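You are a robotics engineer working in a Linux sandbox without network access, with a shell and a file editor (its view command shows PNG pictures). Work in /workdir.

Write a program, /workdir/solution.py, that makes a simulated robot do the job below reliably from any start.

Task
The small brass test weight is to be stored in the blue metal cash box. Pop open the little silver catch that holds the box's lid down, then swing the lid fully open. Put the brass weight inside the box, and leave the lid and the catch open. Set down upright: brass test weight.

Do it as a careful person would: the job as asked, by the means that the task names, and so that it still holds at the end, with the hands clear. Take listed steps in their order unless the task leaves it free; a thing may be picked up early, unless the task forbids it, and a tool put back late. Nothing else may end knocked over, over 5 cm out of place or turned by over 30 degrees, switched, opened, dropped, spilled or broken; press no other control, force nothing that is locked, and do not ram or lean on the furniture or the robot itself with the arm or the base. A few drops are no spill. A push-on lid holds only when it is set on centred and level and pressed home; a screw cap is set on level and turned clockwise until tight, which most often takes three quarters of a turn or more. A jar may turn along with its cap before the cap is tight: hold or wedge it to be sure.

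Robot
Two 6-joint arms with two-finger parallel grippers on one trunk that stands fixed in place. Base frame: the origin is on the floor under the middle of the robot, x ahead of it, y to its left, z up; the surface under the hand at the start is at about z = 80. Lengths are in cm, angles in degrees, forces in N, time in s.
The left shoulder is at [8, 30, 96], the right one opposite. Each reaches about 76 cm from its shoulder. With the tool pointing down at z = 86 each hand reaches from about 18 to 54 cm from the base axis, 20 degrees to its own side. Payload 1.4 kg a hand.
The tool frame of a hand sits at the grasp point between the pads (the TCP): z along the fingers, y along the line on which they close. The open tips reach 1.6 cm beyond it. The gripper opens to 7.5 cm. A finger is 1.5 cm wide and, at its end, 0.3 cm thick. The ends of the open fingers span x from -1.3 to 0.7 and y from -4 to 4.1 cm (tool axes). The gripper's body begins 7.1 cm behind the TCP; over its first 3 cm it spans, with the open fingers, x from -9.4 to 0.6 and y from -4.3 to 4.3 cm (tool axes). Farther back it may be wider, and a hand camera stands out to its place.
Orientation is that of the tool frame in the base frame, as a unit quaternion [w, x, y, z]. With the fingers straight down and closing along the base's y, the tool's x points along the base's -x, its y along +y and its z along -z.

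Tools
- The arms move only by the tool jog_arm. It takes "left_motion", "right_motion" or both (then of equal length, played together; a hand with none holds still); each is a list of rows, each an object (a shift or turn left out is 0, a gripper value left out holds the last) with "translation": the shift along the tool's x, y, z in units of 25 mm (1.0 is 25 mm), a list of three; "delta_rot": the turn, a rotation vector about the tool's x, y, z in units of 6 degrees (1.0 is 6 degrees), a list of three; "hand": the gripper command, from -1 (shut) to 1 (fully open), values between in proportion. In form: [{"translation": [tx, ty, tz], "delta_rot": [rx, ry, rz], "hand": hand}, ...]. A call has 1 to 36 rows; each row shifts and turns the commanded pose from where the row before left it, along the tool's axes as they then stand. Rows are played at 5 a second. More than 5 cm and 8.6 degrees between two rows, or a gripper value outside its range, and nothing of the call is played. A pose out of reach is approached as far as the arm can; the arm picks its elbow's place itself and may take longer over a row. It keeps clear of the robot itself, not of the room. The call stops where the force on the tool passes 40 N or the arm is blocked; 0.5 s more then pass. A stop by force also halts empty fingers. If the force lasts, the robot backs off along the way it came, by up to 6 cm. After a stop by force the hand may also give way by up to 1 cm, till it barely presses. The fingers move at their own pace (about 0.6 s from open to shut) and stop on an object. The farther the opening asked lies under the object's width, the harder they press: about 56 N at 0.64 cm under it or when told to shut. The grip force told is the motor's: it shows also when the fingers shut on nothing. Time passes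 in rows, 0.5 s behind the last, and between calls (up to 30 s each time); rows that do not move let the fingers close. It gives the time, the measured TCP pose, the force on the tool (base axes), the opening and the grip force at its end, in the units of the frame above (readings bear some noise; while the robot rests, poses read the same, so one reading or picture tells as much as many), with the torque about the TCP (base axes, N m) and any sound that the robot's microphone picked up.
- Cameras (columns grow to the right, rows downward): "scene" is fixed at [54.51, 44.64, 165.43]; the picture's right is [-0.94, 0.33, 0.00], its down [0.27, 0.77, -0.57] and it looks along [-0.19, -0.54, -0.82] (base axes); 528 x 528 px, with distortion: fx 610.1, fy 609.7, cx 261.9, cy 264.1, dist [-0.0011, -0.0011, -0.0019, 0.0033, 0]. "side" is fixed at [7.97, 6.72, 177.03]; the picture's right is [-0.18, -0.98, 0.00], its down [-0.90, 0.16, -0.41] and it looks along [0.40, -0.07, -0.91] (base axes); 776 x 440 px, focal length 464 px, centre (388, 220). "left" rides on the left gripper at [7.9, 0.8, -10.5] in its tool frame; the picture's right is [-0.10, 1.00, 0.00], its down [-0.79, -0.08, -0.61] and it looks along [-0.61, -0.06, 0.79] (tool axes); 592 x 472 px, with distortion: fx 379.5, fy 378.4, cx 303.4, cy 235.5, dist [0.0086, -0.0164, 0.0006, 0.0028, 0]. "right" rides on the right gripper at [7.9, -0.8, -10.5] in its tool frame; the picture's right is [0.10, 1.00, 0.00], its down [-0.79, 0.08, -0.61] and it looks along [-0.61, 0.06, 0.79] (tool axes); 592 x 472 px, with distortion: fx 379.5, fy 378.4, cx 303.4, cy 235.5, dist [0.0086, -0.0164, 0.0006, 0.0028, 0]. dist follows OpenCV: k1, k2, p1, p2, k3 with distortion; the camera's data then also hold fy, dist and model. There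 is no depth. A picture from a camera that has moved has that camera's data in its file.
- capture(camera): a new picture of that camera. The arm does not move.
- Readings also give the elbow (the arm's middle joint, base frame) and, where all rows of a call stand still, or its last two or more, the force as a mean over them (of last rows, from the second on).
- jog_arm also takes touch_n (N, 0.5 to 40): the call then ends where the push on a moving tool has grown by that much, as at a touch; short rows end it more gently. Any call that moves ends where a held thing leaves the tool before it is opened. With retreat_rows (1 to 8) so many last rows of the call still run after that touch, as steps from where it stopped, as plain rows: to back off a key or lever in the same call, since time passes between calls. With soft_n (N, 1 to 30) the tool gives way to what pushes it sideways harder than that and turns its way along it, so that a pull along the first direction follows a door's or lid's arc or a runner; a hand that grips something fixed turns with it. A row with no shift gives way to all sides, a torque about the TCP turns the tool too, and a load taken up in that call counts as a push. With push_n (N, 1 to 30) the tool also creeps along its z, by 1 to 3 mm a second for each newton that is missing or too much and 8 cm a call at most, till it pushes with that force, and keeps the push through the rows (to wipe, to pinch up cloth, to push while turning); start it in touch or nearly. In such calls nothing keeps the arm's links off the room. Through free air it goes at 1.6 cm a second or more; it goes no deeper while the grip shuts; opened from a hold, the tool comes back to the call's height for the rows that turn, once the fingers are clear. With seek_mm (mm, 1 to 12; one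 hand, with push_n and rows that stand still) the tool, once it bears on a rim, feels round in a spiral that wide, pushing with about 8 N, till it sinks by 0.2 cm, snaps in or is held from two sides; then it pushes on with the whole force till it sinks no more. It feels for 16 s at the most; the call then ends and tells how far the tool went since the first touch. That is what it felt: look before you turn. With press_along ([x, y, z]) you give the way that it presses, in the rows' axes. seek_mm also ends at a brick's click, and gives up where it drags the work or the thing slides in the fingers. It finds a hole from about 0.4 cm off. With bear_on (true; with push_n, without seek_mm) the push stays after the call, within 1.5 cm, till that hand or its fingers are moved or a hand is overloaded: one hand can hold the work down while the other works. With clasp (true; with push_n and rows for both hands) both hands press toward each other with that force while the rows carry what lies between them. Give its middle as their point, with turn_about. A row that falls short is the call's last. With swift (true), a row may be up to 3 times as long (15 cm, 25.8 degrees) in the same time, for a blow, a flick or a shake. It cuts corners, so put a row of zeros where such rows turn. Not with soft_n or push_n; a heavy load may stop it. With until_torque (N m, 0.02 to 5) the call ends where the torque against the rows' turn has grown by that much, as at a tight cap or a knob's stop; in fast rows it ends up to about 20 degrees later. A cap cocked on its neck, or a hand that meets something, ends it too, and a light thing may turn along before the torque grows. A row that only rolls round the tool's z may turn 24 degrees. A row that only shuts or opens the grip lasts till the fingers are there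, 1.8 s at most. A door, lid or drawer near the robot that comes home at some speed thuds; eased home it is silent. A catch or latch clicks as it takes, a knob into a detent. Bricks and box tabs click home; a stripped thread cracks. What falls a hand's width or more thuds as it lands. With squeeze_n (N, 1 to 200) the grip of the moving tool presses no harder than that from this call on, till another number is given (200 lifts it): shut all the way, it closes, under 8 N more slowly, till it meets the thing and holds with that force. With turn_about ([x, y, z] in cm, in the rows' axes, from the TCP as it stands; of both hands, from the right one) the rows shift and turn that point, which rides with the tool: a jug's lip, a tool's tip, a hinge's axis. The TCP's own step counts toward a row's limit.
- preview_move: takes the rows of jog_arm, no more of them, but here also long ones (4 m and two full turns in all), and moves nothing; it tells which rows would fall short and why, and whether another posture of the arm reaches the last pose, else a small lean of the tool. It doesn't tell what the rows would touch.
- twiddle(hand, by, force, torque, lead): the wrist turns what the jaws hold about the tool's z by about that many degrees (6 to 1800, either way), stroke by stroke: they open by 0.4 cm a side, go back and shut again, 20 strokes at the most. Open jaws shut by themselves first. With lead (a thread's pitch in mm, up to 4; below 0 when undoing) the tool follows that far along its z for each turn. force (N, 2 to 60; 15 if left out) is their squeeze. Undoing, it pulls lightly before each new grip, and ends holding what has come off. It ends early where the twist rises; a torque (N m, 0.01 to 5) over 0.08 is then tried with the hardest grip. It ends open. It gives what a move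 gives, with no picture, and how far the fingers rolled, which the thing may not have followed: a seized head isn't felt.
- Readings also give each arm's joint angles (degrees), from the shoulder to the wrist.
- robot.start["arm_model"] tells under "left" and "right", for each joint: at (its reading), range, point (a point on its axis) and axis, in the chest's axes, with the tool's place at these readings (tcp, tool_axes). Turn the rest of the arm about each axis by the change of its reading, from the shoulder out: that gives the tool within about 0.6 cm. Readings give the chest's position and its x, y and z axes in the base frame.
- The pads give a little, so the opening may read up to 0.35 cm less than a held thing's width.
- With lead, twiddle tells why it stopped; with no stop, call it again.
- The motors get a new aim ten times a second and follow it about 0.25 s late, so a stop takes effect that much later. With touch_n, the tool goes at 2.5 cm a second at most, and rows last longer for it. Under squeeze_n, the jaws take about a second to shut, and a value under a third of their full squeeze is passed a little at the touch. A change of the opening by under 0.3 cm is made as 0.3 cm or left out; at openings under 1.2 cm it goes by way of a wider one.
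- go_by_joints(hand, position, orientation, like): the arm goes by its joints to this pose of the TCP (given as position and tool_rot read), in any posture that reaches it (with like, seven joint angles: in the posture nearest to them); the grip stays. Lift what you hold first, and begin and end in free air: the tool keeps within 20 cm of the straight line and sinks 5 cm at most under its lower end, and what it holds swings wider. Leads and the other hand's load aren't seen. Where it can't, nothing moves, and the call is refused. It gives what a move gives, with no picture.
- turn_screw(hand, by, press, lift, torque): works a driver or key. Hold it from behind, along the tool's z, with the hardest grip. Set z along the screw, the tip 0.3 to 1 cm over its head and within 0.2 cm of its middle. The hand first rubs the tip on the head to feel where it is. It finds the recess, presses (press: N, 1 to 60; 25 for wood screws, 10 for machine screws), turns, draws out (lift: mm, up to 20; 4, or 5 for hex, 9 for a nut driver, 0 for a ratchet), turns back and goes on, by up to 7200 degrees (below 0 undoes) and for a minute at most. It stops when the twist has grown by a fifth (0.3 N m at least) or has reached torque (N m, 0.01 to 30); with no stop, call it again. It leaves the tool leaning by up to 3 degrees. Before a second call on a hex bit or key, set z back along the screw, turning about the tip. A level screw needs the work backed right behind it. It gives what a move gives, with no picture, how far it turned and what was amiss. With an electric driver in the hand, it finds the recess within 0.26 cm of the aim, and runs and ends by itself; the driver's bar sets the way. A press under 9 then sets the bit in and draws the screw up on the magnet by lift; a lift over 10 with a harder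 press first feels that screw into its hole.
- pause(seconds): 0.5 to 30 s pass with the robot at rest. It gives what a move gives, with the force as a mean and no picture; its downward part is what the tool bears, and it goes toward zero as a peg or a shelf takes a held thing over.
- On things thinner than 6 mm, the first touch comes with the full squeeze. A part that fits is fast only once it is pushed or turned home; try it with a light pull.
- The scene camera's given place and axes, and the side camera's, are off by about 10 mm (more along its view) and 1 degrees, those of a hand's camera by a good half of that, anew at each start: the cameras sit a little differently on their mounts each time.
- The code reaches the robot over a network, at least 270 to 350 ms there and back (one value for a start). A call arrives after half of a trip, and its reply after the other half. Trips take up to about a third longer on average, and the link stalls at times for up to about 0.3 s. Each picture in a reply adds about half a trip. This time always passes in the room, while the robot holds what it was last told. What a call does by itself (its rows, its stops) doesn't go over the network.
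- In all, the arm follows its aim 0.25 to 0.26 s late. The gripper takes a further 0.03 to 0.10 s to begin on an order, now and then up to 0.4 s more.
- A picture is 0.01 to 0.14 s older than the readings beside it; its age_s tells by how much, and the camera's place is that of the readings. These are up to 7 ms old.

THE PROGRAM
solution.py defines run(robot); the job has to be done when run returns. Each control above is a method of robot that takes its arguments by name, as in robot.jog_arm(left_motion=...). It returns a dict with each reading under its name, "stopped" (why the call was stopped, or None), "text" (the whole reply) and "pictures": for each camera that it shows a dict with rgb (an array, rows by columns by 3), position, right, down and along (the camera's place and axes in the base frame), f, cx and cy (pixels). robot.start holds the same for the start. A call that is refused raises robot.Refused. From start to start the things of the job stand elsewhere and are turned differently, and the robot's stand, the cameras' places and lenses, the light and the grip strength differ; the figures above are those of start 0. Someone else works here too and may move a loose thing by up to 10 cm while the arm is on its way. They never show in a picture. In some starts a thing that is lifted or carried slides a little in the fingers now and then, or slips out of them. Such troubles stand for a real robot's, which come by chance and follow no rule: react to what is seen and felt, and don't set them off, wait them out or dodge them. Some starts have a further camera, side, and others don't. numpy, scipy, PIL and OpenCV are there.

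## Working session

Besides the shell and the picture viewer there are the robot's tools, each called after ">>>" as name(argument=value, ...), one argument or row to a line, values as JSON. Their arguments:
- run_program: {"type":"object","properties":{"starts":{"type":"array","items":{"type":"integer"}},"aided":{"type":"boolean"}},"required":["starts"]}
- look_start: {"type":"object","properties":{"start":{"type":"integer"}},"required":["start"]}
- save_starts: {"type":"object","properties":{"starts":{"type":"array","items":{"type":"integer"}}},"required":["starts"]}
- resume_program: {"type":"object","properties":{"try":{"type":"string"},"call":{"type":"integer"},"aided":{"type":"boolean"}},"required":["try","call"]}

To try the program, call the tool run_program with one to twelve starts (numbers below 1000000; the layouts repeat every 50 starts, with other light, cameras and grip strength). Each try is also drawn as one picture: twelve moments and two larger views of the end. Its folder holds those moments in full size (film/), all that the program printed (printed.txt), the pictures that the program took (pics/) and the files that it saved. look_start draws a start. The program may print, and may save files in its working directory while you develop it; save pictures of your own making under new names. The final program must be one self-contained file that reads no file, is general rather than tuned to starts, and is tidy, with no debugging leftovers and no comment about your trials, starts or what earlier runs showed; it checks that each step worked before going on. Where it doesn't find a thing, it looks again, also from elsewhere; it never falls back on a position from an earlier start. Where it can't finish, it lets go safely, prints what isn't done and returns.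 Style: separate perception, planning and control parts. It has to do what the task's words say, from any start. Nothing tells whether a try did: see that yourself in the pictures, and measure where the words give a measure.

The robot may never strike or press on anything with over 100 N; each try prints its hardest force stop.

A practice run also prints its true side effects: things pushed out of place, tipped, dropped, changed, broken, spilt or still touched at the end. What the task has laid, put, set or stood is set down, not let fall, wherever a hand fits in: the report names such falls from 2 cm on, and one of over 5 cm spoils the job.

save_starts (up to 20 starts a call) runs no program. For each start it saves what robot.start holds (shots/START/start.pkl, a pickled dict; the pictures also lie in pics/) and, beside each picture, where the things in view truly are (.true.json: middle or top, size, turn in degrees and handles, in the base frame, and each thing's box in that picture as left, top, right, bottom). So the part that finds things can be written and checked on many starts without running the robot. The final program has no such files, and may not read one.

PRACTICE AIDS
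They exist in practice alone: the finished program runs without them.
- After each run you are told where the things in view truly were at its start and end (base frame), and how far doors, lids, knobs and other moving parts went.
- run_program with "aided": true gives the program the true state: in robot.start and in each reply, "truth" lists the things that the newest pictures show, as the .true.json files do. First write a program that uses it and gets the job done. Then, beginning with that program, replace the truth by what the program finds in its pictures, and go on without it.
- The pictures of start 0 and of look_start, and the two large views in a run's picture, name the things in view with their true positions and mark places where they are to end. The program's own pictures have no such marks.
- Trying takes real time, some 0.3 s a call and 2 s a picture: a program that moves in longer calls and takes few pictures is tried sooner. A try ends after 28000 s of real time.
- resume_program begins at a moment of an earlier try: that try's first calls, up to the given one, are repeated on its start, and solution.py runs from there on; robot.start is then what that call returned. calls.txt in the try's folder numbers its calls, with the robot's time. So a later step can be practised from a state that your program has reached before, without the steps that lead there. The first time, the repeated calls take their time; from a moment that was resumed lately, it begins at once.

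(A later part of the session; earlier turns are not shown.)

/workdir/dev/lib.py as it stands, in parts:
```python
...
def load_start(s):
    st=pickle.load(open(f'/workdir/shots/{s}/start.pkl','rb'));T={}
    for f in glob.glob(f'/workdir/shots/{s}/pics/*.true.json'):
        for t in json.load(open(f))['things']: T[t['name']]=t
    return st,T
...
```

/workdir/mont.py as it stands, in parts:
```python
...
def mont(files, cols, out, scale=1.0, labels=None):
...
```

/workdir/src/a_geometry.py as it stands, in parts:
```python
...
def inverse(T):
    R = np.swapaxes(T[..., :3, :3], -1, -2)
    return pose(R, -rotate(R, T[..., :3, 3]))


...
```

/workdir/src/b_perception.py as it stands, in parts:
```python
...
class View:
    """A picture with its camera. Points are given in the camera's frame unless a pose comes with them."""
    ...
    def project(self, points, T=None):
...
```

```bash
cd /workdir && cat src/g_control.py; cat dev/wrap.py dev/x2.py mk.sh dev/lib.py dev/v2.py dev/t_catch.py dev/t_lid.py
```

```text
# ======================================================================================
# Control
# ======================================================================================

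class Failed(Exception):
    """A step did not work."""


class Hand:
    """Moves one arm. Poses are true ones, as far as the tracker knows the errors of the readings."""

    # How far friction makes each joint trail its command.
    SLACK = np.array([0.22, 0.5, 0.4, 0.35, 0.45, 0.3])

    def __init__(self, robot, side, tracker):
        self.robot, self.side, self.tracker, self.nominal = robot, side, tracker, tracker.arms[side]
        self.read(robot.start)
        self.aim, self.sag, self.opening = self.joints.copy(), np.zeros(6), FULL_WIDTH

    def read(self, reply):
        w, x, y, z = reply[self.side + "_tool_rot"]
        self.reading = pose(Rotation.from_quat([x, y, z, w]).as_matrix(), reply[self.side + "_position"])
        self.joints, self.width = self.nominal.solve(self.reading)[0], reply[self.side + "_width"]

    @property
    def arm(self):
        return self.tracker.arm(self.side)

    @property
    def pose(self):
        return self.arm.tool(self.joints)

    def play(self, joints, opening=None, **options):
        """Commands the joint vectors, one a row. Raises Failed where the robot stops the move."""
        limits = self.nominal.limits + (0.3, -0.3)
        limits[2, 0] = self.nominal.straight + 4.0
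        self.opening = self.opening if opening is None else opening
        rows, last = [], self.nominal.tool(self.aim)
        for q in np.clip(joints, limits[:, 0], limits[:, 1]):
            for T in line(last, self.nominal.tool(q), 4.8, 8.3):
                step, last = inverse(last) @ T, T
                rows.append({"translation": (step[:3, 3] / 2.5).tolist(), "hand": 2 * self.opening / FULL_WIDTH - 1,
                             "delta_rot": (rotation_vector(step[:3, :3]) / 6).tolist()})
            self.aim = q
        for first in range(0, len(rows), 36):
            reply = self.robot.jog_arm(**{self.side + "_motion": rows[first:first + 36]}, **options)
            self.read(reply)
            if reply["stopped"]:
                self.aim = self.joints + self.sag
                raise Failed(f"the {self.side} arm was stopped: {reply['stopped']}")

    def follow(self, poses, pace=3.5, free=True, **options):
        """Goes along closely spaced poses, at most `pace` a row, gently at both ends.

        A move that ends in free air tells how far the joints sag.
        """
        path = np.r_[[self.joints], self.arm.solve(np.asarray(poses))[0]]
        tools = self.nominal.tool(path)
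        steps = inverse(tools[:-1]) @ tools[1:]
        effort = np.maximum(norm(steps[:, :3, 3]) / pace, norm(rotation_vector(steps[:, :3, :3])) / min(7.5, 3 * pace))
        effort = np.r_[0.0, np.cumsum(effort + 1e-6)]
        time = np.linspace(0, 1, math.ceil(1.35 * effort[-1]) + 1)
        marks = effort[-1] * (time - 0.3 * np.sin(2 * np.pi * time) / (2 * np.pi))
        path = np.stack([np.interp(marks, effort, joint) for joint in path.T], -1)
        lead, aims = self.lead(), []
        for before, q in zip(path, path[1:]):
            lead = np.clip(lead + 3 * (q - before), -self.SLACK, self.SLACK)
            aims.append(q + lead + self.sag)
        self.play(aims, **options)
        if free:
            self.sag += 0.3 * np.clip(path[-1] - self.joints, -1, 1) * (np.abs(lead) > 0.9 * self.SLACK)

    def lead(self):
        """How far the command is ahead of each joint for its friction."""
        return np.clip(self.aim - self.joints - self.sag, -self.SLACK, self.SLACK)

    def move(self, target, pace=1.5, **options):
        self.follow(line(self.pose, target, 0.5), pace, **options)

    def aim_for(self, goal):
        """The command that brings the joints from rest to a goal near by."""
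        error, lead = goal - self.joints, self.aim - self.joints - self.sag
        way = np.sign(error) * (np.abs(error) > 0.15)
        lead = np.where((way != 0) & (way * lead < 0.6 * self.SLACK), 0.6 * way * self.SLACK, lead)
        return goal + np.clip(lead, -3.5 * self.SLACK, 3.5 * self.SLACK) + self.sag

    def miss(self, target):
        return at(target, TIP) - at(self.pose, TIP)

    def settle(self, target, tolerance=0.13, tries=5):
        """Works the fingertips onto a pose near by. Returns how far off they stay."""
        for _ in range(tries):
            if norm(self.miss(target)) < tolerance:
                break
            self.play([self.aim_for(self.arm.solve(target)[0])])
        return norm(self.miss(target))

    def push(self, start, way, length, give, step=0.4):
        """Goes along a line step by step, till its end or till the hand trails by `give`.

        Returns the poses passed, and how much of the length is left.
        """
        passed, side_step, lead = [self.pose], np.zeros(3), self.lead()
        travel, before = -self.miss(start) @ way, self.joints
        while True:
            gone = -self.miss(start) @ way
            if gone > length - 0.08 or travel - gone > give:
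                return np.array(passed), length - gone
            if len(passed) > 1:
                side_step = np.clip(side_step + 0.5 * (self.miss(start) + gone * way), -0.6, 0.6)
            travel += np.clip(length - gone, 0.25, step)
            q = self.arm.solve(shifted(start, travel * way + side_step))[0]
            lead, before = np.clip(lead + 1.5 * (q - before), -self.SLACK, self.SLACK), q
            self.play([q + lead + self.sag])
            passed.append(self.pose)

    def grip(self, opening, **options):
        self.play([self.aim] * 2, opening, **options)


class Job:
    """The steps of the job, and what is known of the things."""

    def __init__(self, robot):
        self.robot, pictures = robot, robot.start["pictures"]
        self.tracker = Tracker({side: Arm(robot.start, side) for side in SIDES},
                               {name: camera_pose(picture) for name, picture in pictures.items() if name not in SIDES})
        self.hands = {side: Hand(robot, side, self.tracker) for side in SIDES}
        self.catch_model = CatchModel()
        self.catch, self.seen_catch, self.lid, self.weight, self.depth = 0.0, 0.0, 0.0, None, None
        self.lenses, self.parked = {}, {}

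    @property
    def box(self):
        return self.tracker.box()

    # ---- Moving about ----

    def space(self, side, lid=True):
        """The obstacles for one arm, with or without the lid."""
        blocks = (BODY,) if self.lid < 1 or not lid else WALLS
        blocks += tuple(block.moved(catch_frame(self.catch)) for block in (HOOK_ARM, HOOK_BAR, WING))
        if lid:
            blocks += tuple(block.moved(lid_frame(self.lid)) for block in (LID, TAB))
        blocks = [block.moved(self.box) for block in blocks]
        if self.weight is not None:
            blocks.append(WEIGHT.moved(self.weight))
        other = self.hands[SIDES[side == "left"]]
        centres, radii = other.arm.spheres(other.joints, FULL_WIDTH)
        keep = (radii > 0) | (np.arange(len(radii)) % 6 == 0)
        return Space(blocks + shop_blocks(self.depth, self.box), (centres[keep], radii[keep] + 2.0))

    def travel(self, hand, goal, pace=3.5, load=None):
        """Takes an arm to a joint vector on a free way."""
        for margin in (3.5, 2.0):
            route = plan_route(hand.arm, hand.joints, goal, self.space(hand.side), hand.width, load, margin)
            if route is not None:
                return hand.follow(route, pace)
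        raise Failed(f"no free way for the {hand.side} arm")

    def park(self, hand):
        if norm(hand.joints - self.parked[hand.side]) > 6:
            self.travel(hand, self.parked[hand.side])

    def use(self, side):
        """The hand of that side, with the other one out of its way."""
        self.park(self.hands[SIDES[side == "left"]])
        return self.hands[side]

    # ---- Looking ----

    def view(self, name):
        """A new picture, with the robot masked out."""
        view = View(self.robot.capture(camera=name)["pictures"][name], name)
        own = self.hands.get(name)
        back = inverse(self.tracker.camera(name, own and own.joints))
        for hand in self.hands.values():
            if hand is own:
                view.cover_hand(self.tracker.mounts[name], hand.width)
            else:
                centres, radii = hand.arm.spheres(hand.joints, hand.width)
                view.cover_spheres(apply(back, centres), radii + 1.0)
        return view

    def get_ready(self):
        """Lifts both hands out of the way and finds where their cameras sit."""
        for side, hand in self.hands.items():
            views = [View(self.robot.start["pictures"][side], side)]
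            mount = inverse(hand.reading) @ views[0].frame
            outward = np.sign(hand.pose[1, 3])
            raised = shifted(hand.pose, 9.0 * Z)
            rest = pose(turn(Z, 25.0 * outward) @ turn(Y, -15.0) @ DOWN, (29.0, 42.0 * outward, 103.0))
            for target in (raised, rest):
                hand.move(target, 3.5)
                views.append(View(self.robot.capture(camera=side)["pictures"][side], side))
            self.tracker.mounts[side] = calibrate_mount(views, mount, hand.width)[0]
            self.lenses[side], self.parked[side] = views[-1], hand.joints

    def lens(self, hand):
        lens = self.lenses[hand.side]
        lens.free[:] = 1
        lens.cover_hand(self.tracker.mounts[hand.side], hand.width)
        return lens

    def find_box(self):
        """Looks for the box anywhere with the fixed cameras."""
        views = [self.view(name) for name in self.tracker.fixed]
        found = [search_box(view, self.tracker.camera(view.name), self.lid) for view in views]
        box, fit = max(found, key=lambda pair: pair[1].quality)
        if not fit.is_good():
            raise Failed("the box was not found")
        self.tracker.put_box(box)
        fits = [(view, self.tracker.observe(view, None, (self.lid,))[0]) for view in views]
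        if self.lid < 1 and sum(facing_evidence(view, fit.relative) for view, fit in fits if fit.is_good()) < 0:
            self.tracker.state[2] += 180.0

    def see_box(self, hand, lids=None, doubt=(0.05, 0.05, 0.2)):
        """Looks at the box from where the hand is. Returns the picture and the fit."""
        view = self.view(hand.side)
        for spread in (doubt, (1.5, 1.5, 4.0), (5.0, 5.0, 12.0)):
            fit, lid = self.tracker.observe(view, hand.joints, lids or (self.lid,), self.seen_catch, spread)
            if fit.is_good():
                self.lid = lid
                break
        return view, fit

    def look_at(self, hand, points, distance, near, loyalty):
        """Takes a hand to where its camera sees some points."""
        hiders = [block.moved(self.box).grown(-0.2) for block in box_blocks(self.lid)]
        goal = plan_look(hand.arm, self.lens(hand), self.tracker.mounts[hand.side], points, hiders, distance,
                         near, loyalty, self.space(hand.side), hand.width)
        if goal is None:
            raise Failed(f"the {hand.side} hand has no place to look from")
        self.travel(hand, goal)

    def survey_box(self, hand, near, loyalty=0.02, lids=None, doubt=(0.05, 0.05, 0.2)):
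        """Looks at the whole box and its catch, from a posture like `near`."""
        catch = apply(catch_frame(self.catch), [(0.5, -8.7, 8.8), (-1.2, -8.9, 8.8), (0, -10.4, 6.1), (0, -10.4, 3.5)])
        points = np.r_[grid((-12, -6, 6, 12), (-8,), (8.2,)), grid((-12, 12), (-3, 8), (8.2,)), [(0, 8, 8.2)], catch]
        self.look_at(hand, apply(self.box, points), 24.0, near, loyalty)
        view, fit = self.see_box(hand, lids, doubt)
        if not fit.is_good():
            raise Failed("the box is not where it was")
        return view, fit

    def approach(self, hand, hover, lift):
        """Takes a hand to a pose in the box's frame by way of one `lift` away from it, looking at the box from both."""
        box = self.box
        self.travel(hand, hand.arm.solve(box @ shifted(hover, lift))[0])
        self.see_box(hand)
        if norm(apply(self.box, BODY.corners()) - apply(box, BODY.corners())).max() > 1.5:
            raise Failed("the box has moved")
        hand.move(self.box @ hover)
        return self.see_box(hand)

    # ---- The catch ----

    def best_stroke(self, sides):
        strokes = [plan_stroke(self.catch_model, self.hands[side].arm, self.box, self.catch, self.space(side),
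                               self.hands[side].joints) for side in sides]
        return max(strokes, key=lambda stroke: stroke.score)

    def push_catch(self, hand, stroke, give):
        lift = stand_off(hand.arm, self.box, stroke.hover, self.space(hand.side), 0.0)
        self.approach(hand, stroke.hover, lift)
        passed, _ = hand.push(self.box @ stroke.start, self.box[:3, :3] @ stroke.way, stroke.length + 0.15, give)
        felt = self.catch_model.follow(self.catch, inverse(self.box) @ passed)
        self.seen_catch = None
        hand.move(self.box @ stroke.hover, 1.0)
        hand.move(self.box @ shifted(stroke.hover, lift))
        self.catch = felt
        view, fit = self.survey_box(hand, hand.joints, doubt=(0.5, 0.5, 1.5))
        self.read_catch(view, fit, felt)

    def read_catch(self, view, fit, felt):
        evidence = catch_evidence(view, fit.relative, self.lid)
        self.catch = CATCH_ANGLES[(evidence - 1.5 * np.minimum(((CATCH_ANGLES - felt) / 20) ** 2, 1)).argmax()]
        self.seen_catch = self.catch if evidence.max() > 4 else None
        return evidence

    def open_catch(self):
        stroke = self.best_stroke(SIDES)
        hand = self.use(stroke.side)
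        hand.grip(0.0, squeeze_n=15)
        self.survey_box(hand, hand.arm.solve(self.box @ stroke.hover)[0])
        for attempt in range(5):
            stroke = self.best_stroke([hand.side])
            self.push_catch(hand, stroke, 1.5)
            if self.catch > 75:
                break

    # ---- The lid ----

    def swings(self, sides):
        found = []
        for side in sides:
            hand, space = self.hands[side], self.space(side, lid=False)
            found += [plan_pinch(hand.arm, self.box, space, hand.joints),
                      plan_prise(hand.arm, self.box, self.catch, space, hand.joints)]
        return sorted((swing for swing in found if swing), key=lambda swing: -swing.score)

    def swing_lid(self, hand, swing):
        hand.grip(swing.opening, squeeze_n=12)
        lift = stand_off(hand.arm, self.box, swing.hover, self.space(hand.side), swing.opening)
        self.approach(hand, swing.hover, lift)
        box = self.box
        hand.settle(box @ swing.hover, 0.2, 3)
        if swing.opening:
            hand.move(box @ swing.path[0], 0.8)
            hand.settle(box @ swing.path[0], 0.2)
            hand.grip(0.0, squeeze_n=12)
            if abs(hand.width - swing.held) > 0.45:
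                raise Failed("the tab was missed")
        else:
            way = (box @ swing.path[0] - box @ swing.hover)[:3, 3]
            hand.push(box @ swing.hover, unit(way), norm(way), 0.5)
            for part in (swing.path[:7], swing.path[7:13]):
                hand.follow(box @ part, 0.5, False)
                hand.settle(box @ part[-1], 0.25, 2)
        first = 0 if swing.opening else 13
        for part in np.array_split(swing.path[first:], 5):
            hand.follow(box @ part, 1.2, False)
        hand.settle(box @ swing.path[-1], 0.3, 2)
        hand.grip(swing.opening)
        self.lid = LID_OPEN
        hand.move(box @ swing.leave)

    def open_lid(self):
        swing = self.swings(SIDES)[0]
        hand = self.use(swing.side)
        if hand.side not in self.tracker.last_joints:
            self.survey_box(hand, hand.arm.solve(self.box @ swing.hover)[0])
            swing = self.swings([hand.side])[0]
        self.swing_lid(hand, swing)
        self.survey_box(hand, hand.joints, 0.004, (0.0, LID_OPEN))

import pickle, time as _time, traceback
np.set_printoptions(suppress=True,precision=2,linewidth=200)
DEV={'truth':{},'views':[],'t':0}
def _things(r):
    t=r.get('truth')
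    if t is None: return {}
    return {k['name']:k for k in (t['things'] if isinstance(t,dict) else t)}
class Spy:
    def __init__(s,robot): s.r=robot;s.start=robot.start;s.Refused=robot.Refused;DEV['truth'].update(_things(robot.start));s.n=0
    def __getattr__(s,name):
        def call(**kw):
            r=getattr(s.r,name)(**kw);s.n+=1;DEV['n']=s.n;DEV['truth'].update(_things(r));DEV['t']=r.get('time',DEV['t'])
            for l in r['text'].split('\n'):
                if 'heard' in l: log('    '+l)
            return r
        return call
def tbox():
    T=DEV['truth']
    y=np.array(T['float box lid']['pivot'][:2])-T['float box catch']['pivot'][:2]
    return pose(turn(Z,math.degrees(math.atan2(y[1],y[0]))-90),[*T['float box']['centre'][:2],80])
def tstate():
    T=DEV['truth']
    if not T: return ''
    g=lambda n,k:T.get(n,{}).get(k)
    f=lambda v:','.join(map(str,v or []))
    return f"T[c{g('float box catch','now')} l{g('float box lid','now')} b{f(g('float box','centre')[:2])},{g('float box','yaw'):.0f} w{f(g('brass test weight','centre'))}/{g('brass test weight','tilt')}]"
def trace(cls,name,fn):
    old=getattr(cls,name)
    def new(self,*a,**k):
        r=old(self,*a,**k)
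        m=fn(self,r,*a,**k)
        if m: log(f"#{DEV.get('n')} {name} {m}")
        return r
    setattr(cls,name,new)
def tip_in_box(h): return at(inverse(h.tracker.box())@h.pose,TIP)
LOG=[]
def log(m): LOG.append(m)
def finish():
    open('log.txt','w').write('\n'.join(LOG)+'\n'); pickle.dump(DEV['views'],open('views.pkl','wb'))
if VERBOSE>1:
    trace(Hand,'play',lambda s,r,*a,**k:f"{s.side[0]} tip{tip_in_box(s)} lag{s.tracker.box()[:3,:3].T@(s.pose-s.arm.tool(s.aim-s.sag))[:3,3]} w{s.width} {tstate()}")
def keep(view,**k):
    DEV['views'].append(dict(n=DEV['n'],pic=dict(rgb=view.rgb,f=view.focal[0],fy=view.focal[1],cx=view.centre[0],cy=view.centre[1],dist=view.distortion,right=view.frame[:3,0],down=view.frame[:3,1],along=view.frame[:3,2],position=view.frame[:3,3]),free=np.packbits(view.free),name=view.name,truth=copy.deepcopy(DEV['truth']),**k))
def _see(s,r,hand,*a,**k):
    view,fit=r
    keep(view,rel=fit.relative,good=fit.is_good(),lid=s.lid,catch=s.catch,pred=inverse(s.tracker.camera(hand.side,hand.joints))@s.box)
    return f"{'ok' if fit.is_good() else 'BAD'} s{fit.support:.2f} c{fit.contrast:.2f} d{fit.detail:.2f} ch{fit.change} box{s.tracker.state[:3]} lid{s.lid}"
trace(Job,'see_box',_see)
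trace(Job,'best_stroke',lambda s,p,*a:f"{p.side} {p.score:.1f} {p.angle.min():.0f}-{p.angle.max():.0f} tip{at(p.start,TIP)} way{p.way} len{p.length:.1f} z{p.start[:3,2]} x{p.start[:3,0]} sag{s.hands[p.side].sag}")
trace(Job,'read_catch',lambda s,r,v,f,felt:f"felt {felt:.0f} seen {CATCH_ANGLES[r.argmax()]:.0f} ({r.max():.1f}) -> {s.catch:.0f} {tstate()}")
trace(Job,'swings',lambda s,r,*a:' '.join(f"{p.side[0]} w{p.held} {p.score:.1f};" for p in r))
trace(Job,'swing_lid',lambda s,r,*a:tstate())
trace(Job,'find_box',lambda s,r,*a:f"{s.tracker.state[:3]} {tstate()}")
def run(robot):
    robot=Spy(robot);job=Job(robot)
    try:
        job.get_ready();job.find_box()
        w=DEV['truth']['brass test weight']['centre'];job.weight=pose(p=(w[0],w[1],80));job.depth=max(w[0],job.box[0,3])
        job.open_catch()
        if job.catch>55: job.open_lid()
    except Exception: log(traceback.format_exc()[-600:])
    log(tstate());finish()
#!/bin/bash
# usage: mk.sh verbose devfile
cd /workdir; (cat src/*.py; echo "VERBOSE=$1"; cat dev/wrap.py $2) > solution.py; python3 -c "import solution"
import sys,pickle,json,glob,os,time; sys.path.insert(0,'/workdir'); sys.path.insert(0,'/workdir/dev')
os.environ.setdefault('OMP_NUM_THREADS','1'); os.environ.setdefault('OPENBLAS_NUM_THREADS','1')
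for _f in sorted(glob.glob('/workdir/src/*.py')): exec(compile(open(_f).read(),_f,'exec'))
from mont import mont
np.set_printoptions(suppress=True,precision=2,linewidth=200)
def load_start(s):
    st=pickle.load(open(f'/workdir/shots/{s}/start.pkl','rb'));T={}
    for f in glob.glob(f'/workdir/shots/{s}/pics/*.true.json'):
        for t in json.load(open(f))['things']: T[t['name']]=t
    return st,T
def true_box(T):
    y=np.array(T['float box lid']['pivot'][:2])-T['float box catch']['pivot'][:2]
    return pose(turn(Z,math.degrees(math.atan2(y[1],y[0]))-90),[*T['float box']['centre'][:2],80])
def read_pose(r,h):
    w,x,y,z=r[h+'_tool_rot']; return pose(Rotation.from_quat([x,y,z,w]).as_matrix(),r[h+'_position'])
def show(view,T=None,blocks=(),k=1,mask=True):
    im=cv2.resize((255*(view.rgb[...,::-1]/255)**.75).astype(np.uint8),None,fx=k,fy=k,interpolation=cv2.INTER_CUBIC)
    if mask: cv2.drawContours(im,[c*k for c in cv2.findContours(1-view.free,cv2.RETR_LIST,cv2.CHAIN_APPROX_NONE)[0]],-1,(0,0,255),1)
    if T is not None:
        o=block_outline(blocks,inverse(T)[:3,3],.4)
        for u,r in zip(view.project(o.points,T),o.rim): cv2.circle(im,tuple(int((v+.5)*k) for v in u),1,(0,255,255) if r else (0,255,0),-1)
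    return im
from lib import *
def loadv(f):
    out=[]
    for d in pickle.load(open(f'/workdir/runs/{f}/views.pkl','rb')):
        v=View(d['pic'],d['name']); v.free=np.unpackbits(d['free'])[:v.free.size].reshape(v.free.shape); d['v']=v; out.append(d)
    return out
def crop(v,T,blocks,centre=(0,-9,6.3),half=3.6,px=440,draw=True):
    c=v.project(np.array([centre],float),T)[0]; s=half*v.focal[0]/at(T,centre)[2]; k=px/(2*s)
    up=v.project(np.array([centre],float)+[0,0.3,1],T)[0]-c; a=math.atan2(up[0],-up[1]); R=k*np.array([[math.cos(a),math.sin(a)],[-math.sin(a),math.cos(a)]])
    M=np.c_[R,px/2-R@c]
    im=cv2.warpAffine((255*(v.rgb[...,::-1]/255)**.7).astype(np.uint8),M,(px,px),flags=cv2.INTER_CUBIC)
    if draw:
        o=block_outline(blocks,inverse(T)[:3,3],.15)
        for u in v.project(o.points,T): cv2.circle(im,tuple(int(round(x)) for x in M@[*u,1]),1,(0,0,255),-1)
    return im
if __name__=='__main__':
    V=[d for d in loadv('010_start20') if 'pred' in d]
    mont([crop(d['v'],d['rel'],(SHUT_BOX,TAB,PIN)+CATCH) for d in V],4,'/workdir/v/a.png')
from lib import *
t=time.time();model=CatchModel();print(len(SKIN),time.time()-t)
# experiment check
R=np.stack([np.array([0,-1,.0])-unit([0,.5,-1])*(unit([0,.5,-1])@[0,-1,0]),np.zeros(3),unit([0,.5,-1])],1);R[:,0]=unit(R[:,0]);R[:,1]=np.cross(R[:,2],R[:,0])
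tips=np.array([[-1.5,-9.26,7.9],[-1.52,-9.25,7.62],[-1.77,-9.26,7.06],[-2.07,-9.28,6.64],[-2.29,-9.34,6.17],[-2.56,-9.34,5.8],[-2.73,-9.33,5.44],[-2.85,-9.34,5.17]])
print(model.push(37.8,R,tips-R@[0,0,1.55]),'true 37.8 38.4 43.8 50.3 55.9 62.7 67.9 71.6')
for s in map(int,sys.argv[1:]):
    st,T=load_start(s);B=true_box(T);space=Space([SHUT_BOX.moved(B),TAB.moved(B)])
    print(s,B[:2,3],round(heading(B)))
    for h in SIDES:
        arm=Arm(st,h);now=arm.solve(read_pose(st,h))[0];a=0
        for k in range(3):
            t=time.time();p=plan_stroke(model,arm,B,a,space,now)
            if p.score<-100: break
            print('  ',h[0],f'{p.score:.1f}',p.angle.round(),'tip',at(p.start,TIP)+2.1*p.way,'way',p.way,f'len {p.length:.1f} z',p.start[:3,2],'x',p.start[:3,0],f'{time.time()-t:.1f}s');a=np.median(p.angle);now=arm.solve(B@p.start)[0]
            if a>78 or a<30:break
from lib import *
for s in list(map(int,sys.argv[1:])) or range(38):
    st,T=load_start(s);B=true_box(T);w=np.array(T['brass test weight']['centre'])
    space=Space([BODY.moved(B),Block(w-(2,2,3),w+(2,2,3.2))]+[b.moved(B@catch_frame(78.)) for b in CATCH])
    out=f'{s:2d} {B[:2,3]} {heading(B):4.0f}';t=time.time()
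    for h in SIDES:
        arm=Arm(st,h);now=arm.solve(read_pose(st,h))[0]
        p=plan_pinch(arm,B,space,now);r=plan_prise(arm,B,78.,space,now)
        out+=f' | {h[0]} pinch {p.score:6.1f} w{p.held}'
        if r: out+=f' prise {r.score:6.1f} z{r.path[0][:3,2]}'
    print(out,f'{time.time()-t:.1f}s',flush=True)
```

View /workdir/start0/pics/000_scene.png

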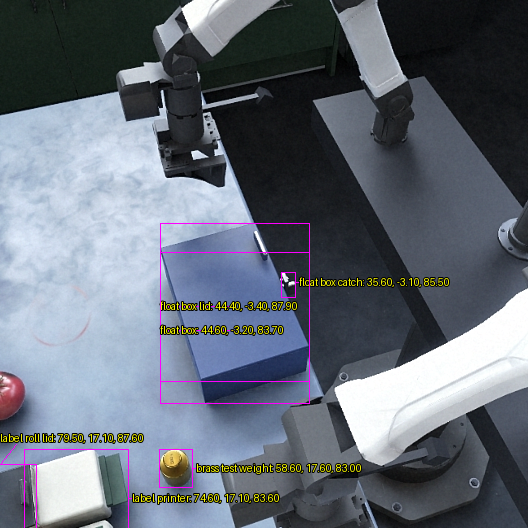

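```bash
cd /workdir && cat shots/29/pics/000_scene.true.json | head -c 3500; echo; ls runs; cat runs/011_start4/log.txt | cut -c1-220 | head -60
```

```text
{"time_s": 0.0, "things": [{"name": "float box catch", "centre": [66.8, -9.6, 85.5], "handles": [[67.5, -9.1, 84.8]], "moves": "turns", "axis": [0.94, 0.34, 0.0], "pivot": [66.3, -9.5, 84.8], "now": 0.0, "shut_open": [0.0, 80.0], "box": [253, 400, 270, 430]}, {"name": "float box lid", "centre": [58.5, -12.1, 87.9], "handles": [[62.7, -3.9, 89.3]], "moves": "turns", "axis": [0.34, -0.94, 0.0], "pivot": [50.8, -15.1, 87.8], "now": -0.0, "shut_open": [0.0, 105.0], "box": [132, 301, 312, 457]}, {"name": "brass test weight", "centre": [51.1, 10.4, 83.0], "size": [3.9, 3.9, 6.1], "yaw": 101.0, "tilt": 0, "foot_top_z": [80.0, 86.1], "box": [314, 297, 337, 331]}, {"name": "float box", "centre": [58.3, -12.4, 83.7], "size": [24.0, 16.0, 7.5], "yaw": 110.0, "tilt": 0, "foot_top_z": [80.0, 87.5], "box": [133, 360, 312, 478]}, {"name": "print key", "centre": [71.5, 33.0, 85.8], "handles": [[71.5, 33.0, 86.2]], "moves": "slides", "axis": [0.0, 0.0, -1.0], "now": -0.0, "shut_open": [0.0, 0.4], "box": [482, 339, 521, 364]}, {"name": "onion key", "centre": [71.5, 39.4, 85.8], "handles": [[71.5, 39.4, 86.2]], "moves": "slides", "axis": [0.0, 0.0, -1.0], "now": -0.0, "shut_open": [0.0, 0.4], "box": [516, 330, 530, 350]}, {"name": "scale power switch", "centre": [73.8, 25.8, 85.8], "handles": [[74.8, 25.8, 86.0]], "moves": "turns", "axis": [0.0, -1.0, 0.0], "pivot": [73.8, 25.8, 85.6], "now": -9.0, "shut_open": [9.0, -9.0], "box": [467, 366, 487, 386]}, {"name": "lime key", "centre": [71.5, 44.0, 85.8], "handles": [[71.5, 44.0, 86.2]], "moves": "slides", "axis": [0.0, 0.0, -1.0], "now": -0.0, "shut_open": [0.0, 0.4]}, {"name": "tare key",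 "centre": [75.9, 34.0, 85.8], "handles": [[75.9, 34.0, 86.2]], "moves": "slides", "axis": [0.0, 0.0, -1.0], "now": -0.0, "shut_open": [0.0, 0.4], "box": [510, 358, 530, 381]}, {"name": "avocado key", "centre": [71.5, 48.6, 85.8], "handles": [[71.5, 48.6, 86.2]], "moves": "slides", "axis": [0.0, 0.0, -1.0], "now": -0.0, "shut_open": [0.0, 0.4]}, {"name": "label printer", "centre": [74.6, 17.1, 83.6], "size": [7.8, 18.4, 7.2], "yaw": -90.0, "tilt": 0, "foot_top_z": [80.0, 87.2], "box": [383, 354, 496, 473]}, {"name": "chilli key", "centre": [75.9, 39.4, 85.8], "handles": [[75.9, 39.4, 86.2]], "moves": "slides", "axis": [0.0, 0.0, -1.0], "now": -0.0, "shut_open": [0.0, 0.4]}, {"name": "cucumber key", "centre": [75.9, 44.0, 85.8], "handles": [[75.9, 44.0, 86.2]], "moves": "slides", "axis": [0.0, 0.0, -1.0], "now": -0.0, "shut_open": [0.0, 0.4]}, {"name": "tomato key", "centre": [75.9, 48.6, 85.8], "handles": [[75.9, 48.6, 86.2]], "moves": "slides", "axis": [0.0, 0.0, -1.0], "now": -0.0, "shut_open": [0.0, 0.4]}, {"name": "label roll lid", "centre": [79.5, 17.1, 87.6], "handles": [[76.7, 17.1, 88.7]], "moves": "turns", "axis": [0.0, 1.0, 0.0], "pivot": [83.8, 17.1, 87.5], "now": -0.0, "shut_open": [0.0, 105.0], "box": [424, 392, 497, 455]}]}
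004_start0
005_start0
006_start0
007_start14
007_start3
007_start34
008_start3
009_start3
010_start14
010_start20
011_start12
011_start14
011_start3
011_start4
#1 play l tip[39.61 30.2  15.7 ] lag[-0.02  0.05 -0.53] w7.5 T[c0.0 l-0.0 b63.4,2.5,11 w54.6,33.2,83.0/0]
#3 play l tip[29.43 42.22 21.48] lag[ 0.19  0.12 -0.03] w7.5 T[c0.0 l-0.0 b63.4,2.5,11 w54.6,33.2,83.0/0]
#5 play r tip[ 39.57 -30.53  15.71] lag[-0.11 -0.16 -0.47] w7.5 T[c0.0 l-0.0 b63.4,2.5,11 w54.6,33.2,83.0/0]
#7 play r tip[ 29.43 -42.07  21.57] lag[0.19 0.03 0.06] w7.5 T[c0.0 l-0.0 b63.4,2.5,11 w54.6,33.2,83.0/0]
#10 find_box [64.89  3.61 11.16] T[c0.0 l-0.0 b63.4,2.5,11 w54.6,33.2,83.0/0]
#10 best_stroke right -1.8 40-40 tip[ 2.66 -9.31  9.17] way[-0.98  0.09 -0.2 ] len4.5 z[ 0.75  0.14 -0.64] x[-0.27  0.96 -0.1 ] sag[-0.09  0.01 -0.01  0.02 -0.02 -0.03]
#11 play r tip[-43.71 -37.98  21.5 ] lag[ 0.06 -0.04 -0.04] w0.0 T[c0.0 l-0.0 b63.4,2.5,11 w54.6,33.2,83.0/0]
#12 play r tip[-10.07  -0.94  13.42] lag[-0.08 -0.58  0.25] w0.0 T[c0.0 l-0.0 b63.4,2.5,11 w54.6,33.2,83.0/0]
#13 see_box ok s0.93 c0.52 d0.74 ch[ 1.43  0.29 -0.62 -1.05  0.99  2.89] box[63.2   3.23 10.82] lid0.0
#13 best_stroke right -2.0 35-40 tip[ 2.8  -9.41  9.03] way[-0.97  0.22 -0.03] len4.5 z[ 0.77  0.26 -0.58] x[-0.61  0.03 -0.79] sag[-0.02  0.12 -0.17  0.13  0.06  0.02]
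#14 play r tip[  5.2  -13.56   7.04] lag[0.22 0.24 0.68] w0.0 T[c0.0 l-0.0 b63.4,2.5,11 w54.6,33.2,83.0/0]
#15 see_box ok s0.90 c0.54 d0.57 ch[-0.35  0.18 -0.17  0.02  0.26  0.12] box[63.32  3.18 10.77] lid0.0
#16 play r tip[ 4.15 -9.77  8.45] lag[-0.06 -0.17 -1.12] w0.0 T[c0.0 l-0.0 b63.4,2.5,11 w54.6,33.2,83.0/0]
#17 see_box ok s0.77 c0.43 d0.58 ch[ 0.06 -0.25 -0.06 -0.21  0.13  0.04] box[63.22  3.2  10.87] lid0.0
#18 play r tip[ 3.74 -9.77  8.77] lag[-0.11 -0.26 -0.65] w0.0 T[c0.0 l-0.0 b63.4,2.5,11 w54.6,33.2,83.0/0]
#19 play r tip[ 3.47 -9.56  8.87] lag[ 0.01 -0.21 -0.68] w0.0 T[c0.0 l-0.0 b63.4,2.5,11 w54.6,33.2,83.0/0]
#20 play r tip[ 3.09 -9.46  8.92] lag[ 0.02 -0.2  -0.7 ] w0.0 T[c0.0 l-0.0 b63.4,2.5,11 w54.6,33.2,83.0/0]
#21 play r tip[ 2.68 -9.49  9.01] lag[ 0.01 -0.31 -0.67] w0.0 T[c0.0 l-0.0 b63.4,2.5,11 w54.6,33.2,83.0/0]
#22 play r tip[ 2.21 -9.31  8.92] lag[-0.08 -0.27 -0.75] w0.0 T[c0.0 l-0.0 b63.4,2.5,11 w54.6,33.2,83.0/0]
#23 play r tip[ 1.78 -9.28  8.89] lag[-0.12 -0.34 -0.8 ] w0.0 T[c0.0 l-0.0 b63.4,2.5,11 w54.6,33.2,83.0/0]
#24 play r tip[ 1.42 -9.21  8.91] lag[-0.1  -0.41 -0.83] w0.0 T[c0.0 l-0.0 b63.4,2.5,11 w54.6,33.2,83.0/0]
#25 play r tip[ 1.2 -9.2  9.1] lag[ 0.06 -0.54 -0.66] w0.0 T[c0.1 l-0.0 b63.4,2.5,11 w54.6,33.2,83.0/0]
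#26 play r tip[ 1.03 -9.19  9.04] lag[ 0.25 -0.69 -0.64] w0.0 T[c0.4 l-0.0 b63.4,2.5,11 w54.6,33.2,83.0/0]
#27 play r tip[ 0.73 -9.19  9.1 ] lag[ 0.32 -0.87 -0.54] w0.0 T[c1.0 l-0.0 b63.4,2.5,11 w54.6,33.2,83.0/0]
#28 play r tip[ 0.46 -9.18  9.02] lag[ 0.41 -1.06 -0.54] w0.0 T[c1.5 l-0.0 b63.4,2.5,11 w54.6,33.2,83.0/0]
#29 play r tip[ 0.14 -9.15  9.04] lag[ 0.46 -1.15 -0.47] w0.0 T[c2.0 l-0.0 b63.4,2.5,11 w54.6,33.2,83.0/0]
#30 play r tip[-0.28 -9.13  8.97] lag[ 0.42 -1.22 -0.47] w0.0 T[c3.1 l-0.0 b63.4,2.5,11 w54.6,33.2,83.0/0]
#31 play r tip[-0.71 -9.14  8.87] lag[ 0.37 -1.31 -0.54] w0.0 T[c3.8 l-0.0 b63.4,2.5,11 w54.6,33.2,83.0/0]
#32 play r tip[-1.04 -9.14  8.9 ] lag[ 0.43 -1.39 -0.51] w0.0 T[c3.9 l-0.0 b63.4,2.5,11 w54.6,33.2,83.0/0]
#33 play r tip[-1.59 -9.14  8.79] lag[ 0.27 -1.47 -0.6 ] w0.0 T[c4.1 l-0.0 b63.4,2.5,11 w54.6,33.2,83.0/0]
#34 play r tip[-2.09 -8.1   8.82] lag[ 0.11 -0.54 -0.61] w0.0 T[c4.1 l-0.0 b63.4,2.5,11 w54.6,33.2,83.0/0]
#35 play r tip[ 4.25 -9.75  9.71] lag[-0.01  0.14  0.97] w0.0 T[c3.9 l-0.0 b63.4,2.5,11 w54.6,33.2,83.0/0]
#36 play r tip[  5.31 -13.66   7.53] lag[0.01 0.16 0.58] w0.0 T[c3.9 l-0.0 b63.4,2.5,11 w54.6,33.2,83.0/0]
#37 play r tip[-8.26 -2.11 12.14] lag[ 0.46 -0.19 -0.66] w0.0 T[c3.9 l-0.0 b63.4,2.5,11 w54.6,33.2,83.0/0]
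#38 see_box ok s0.93 c0.59 d0.67 ch[ 0.23  0.09  0.01  0.11  0.02 -0.16] box[63.02  3.11 11.06] lid0.0
#38 read_catch felt 43 seen 4 (9.0) -> 4 T[c3.9 l-0.0 b63.4,2.5,11 w54.6,33.2,83.0/0]
#38 best_stroke right -1.5 40-40 tip[ 1.36 -7.97  9.73] way[-0.9  -0.15 -0.4 ] len3.5 z[ 0.58  0.71 -0.4 ] x[-0.47  0.7   0.54] sag[ 0.04 -0.22  0.15 -0.09  0.09 -0.04]
#39 play r tip[  3.43 -10.32  14.47] lag[-0.04  0.13  0.57] w0.0 T[c3.9 l-0.0 b63.4,2.5,11 w54.6,33.2,83.0/0]
#40 see_box ok s0.81 c0.40 d0.63 ch[-0.21  0.06  0.17  0.03 -0.19  0.26] box[63.04  3.14 11.1 ] lid0.0
#41 play r tip[ 2.64 -7.78 10.2 ] lag[-0.03 -0.22  0.64] w0.0 T[c3.9 l-0.0 b63.4,2.5,11 w54.6,33.2,83.0/0]
#42 see_box ok s0.71 c0.35 d0.56 ch[ 0.01 -0.32  0.08 -0.03  0.06  0.08] box[63.01  3.25 11.03] lid0.0
#43 play r tip[ 2.09 -7.78  9.14] lag[-0.19 -0.14 -1.28] w0.0 T[c3.9 l-0.0 b63.4,2.5,11 w54.6,33.2,83.0/0]
#44 play r tip[ 1.67 -7.97  9.72] lag[-0.09  0.01 -0.93] w0.0 T[c3.9 l-0.0 b63.4,2.5,11 w54.6,33.2,83.0/0]
#45 play r tip[ 1.36 -8.02  9.45] lag[-0.01  0.07 -1.12] w0.0 T[c3.9 l-0.0 b63.4,2.5,11 w54.6,33.2,83.0/0]
#46 play r tip[ 0.97 -8.11  9.63] lag[ 0.02  0.12 -0.9 ] w0.0 T[c3.9 l-0.0 b63.4,2.5,11 w54.6,33.2,83.0/0]
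#47 play r tip[ 0.65 -8.11  9.73] lag[ 0.06  0.18 -0.62] w0.0 T[c4.8 l-0.0 b63.4,2.5,11 w54.6,33.2,83.0/0]
#48 play r tip[ 0.54 -8.13  9.69] lag[ 0.27  0.19 -0.38] w0.0 T[c6.3 l-0.0 b63.4,2.5,11 w54.6,33.2,83.0/0]
#49 play r tip[ 0.24 -8.12  9.7 ] lag[ 0.29  0.23 -0.09] w0.0 T[c10.1 l-0.0 b63.4,2.5,11 w54.6,33.2,83.0/0]
#50 play r tip[ 0.02 -8.19  9.67] lag[0.37 0.2  0.22] w0.0 T[c12.6 l-0.0 b63.4,2.5,11 w54.6,33.2,83.0/0]
#51 play r tip[-0.18 -8.18  9.66] lag[0.45 0.24 0.56] w0.0 T[c15.0 l-0.0 b63.4,2.5,11 w54.6,33.2,83.0/0]
#52 play r tip[-0.48 -8.2   9.58] lag[0.42 0.26 0.87] w0.0 T[c19.0 l-0.0 b63.4,2.5,11 w54.6,33.2,83.0/0]
#53 play r tip[-0.69 -8.2   9.49] lag[0.47 0.32 1.12] w0.0 T[c21.7 l-0.0 b63.4,2.5,11 w54.6,33.2,83.0/0]
#54 play r tip[-0.93 -8.2   9.48] lag[0.46 0.4  1.26] w0.0 T[c25.2 l-0.0 b63.4,2.5,11 w54.6,33.2,83.0/0]
#55 play r tip[-1.21 -8.22  9.37] lag[0.41 0.48 1.3 ] w0.0 T[c29.5 l-0.0 b63.4,2.5,11 w54.6,33.2,83.0/0]
#56 play r tip[-1.75 -8.27  9.05] lag[0.2  0.53 1.15] w0.0 T[c38.7 l-0.0 b63.4,2.5,11 w54.6,33.2,83.0/0]
#57 play r tip[-2.13 -8.4   8.64] lag[0.2  0.51 0.91] w0.0 T[c46.5 l-0.0 b63.4,2.5,11 w54.6,33.2,83.0/0]
#58 play r tip[ 2.77 -7.65 10.84] lag[-0.02 -0.08  0.9 ] w0.0 T[c46.6 l-0.0 b63.4,2.5,11 w54.6,33.2,83.0/0]
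#59 play r tip[  3.49 -10.24  14.26] lag[0.15 0.19 0.54] w0.0 T[c46.6 l-0.0 b63.4,2.5,11 w54.6,33.2,83.0/0]
#60 play r tip[ -7.31 -12.93  12.59] lag[-0.07  0.41 -0.98] w0.0 T[c46.6 l-0.0 b63.4,2.5,11 w54.6,33.2,83.0/0]
#61 see_box ok s0.93 c0.80 d0.49 ch[ 0.04  0.28 -0.14 -0.24 -0.15 -0.02] box[63.08  2.96 11.02] lid0.0
```

```bash
cd /workdir && cat mont.py && cat > dev/w1.py <<'EOF'
from lib import *
ims=[]
for s in range(38):
    st,T=load_start(s); w=np.array(T['brass test weight']['centre'])
    for n in ('scene','side'):
        v=View(st['pictures'][n],n); u=v.project(w[None],inverse(v.frame))[0]
        M=np.array([[3,0,60-3*u[0]],[0,3,75-3*u[1]]])
        ims.append(cv2.warpAffine(v.rgb[...,::-1].copy(),M,(120,150),flags=cv2.INTER_CUBIC))
mont(ims,13,'/workdir/v/a.png')
ims=[]
for s in range(0,38,2):
    st,T=load_start(s); ims.append(cv2.resize(st['pictures']['side']['rgb'][...,::-1].copy(),None,fx=.5,fy=.5,interpolation=cv2.INTER_AREA))
mont(ims,4,'/workdir/v/b.png')
EOF
python3 dev/w1.py
```

```text
import cv2, numpy as np, sys
def mont(files, cols, out, scale=1.0, labels=None):
    ims=[cv2.imread(f) if isinstance(f,str) else f for f in files]
    h=max(i.shape[0] for i in ims); w=max(i.shape[1] for i in ims)
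    rows=(len(ims)+cols-1)//cols
    M=np.zeros((rows*h,cols*w,3),np.uint8)
    for k,i in enumerate(ims):
        i=i.copy()
        if labels: cv2.putText(i,str(labels[k]),(5,22),0,0.7,(0,255,255),2)
        M[k//cols*h:k//cols*h+i.shape[0],k%cols*w:k%cols*w+i.shape[1]]=i
    if scale!=1: M=cv2.resize(M,None,fx=scale,fy=scale,interpolation=cv2.INTER_AREA if scale<1 else cv2.INTER_CUBIC)
    cv2.imwrite(out,M)
if __name__=='__main__':
    for a in range(0,30,9):
        ss=[s for s in range(a+1,a+10) if s<30]
        if ss: mont([f'shots/{s}/pics/000_scene.png' for s in ss],3,f'v/scene{a}.png',labels=ss)
    mont([f'shots/{s}/pics/000_side.png' for s in range(1,7)],2,f'v/side0.png',labels=list(range(1,7)))
```

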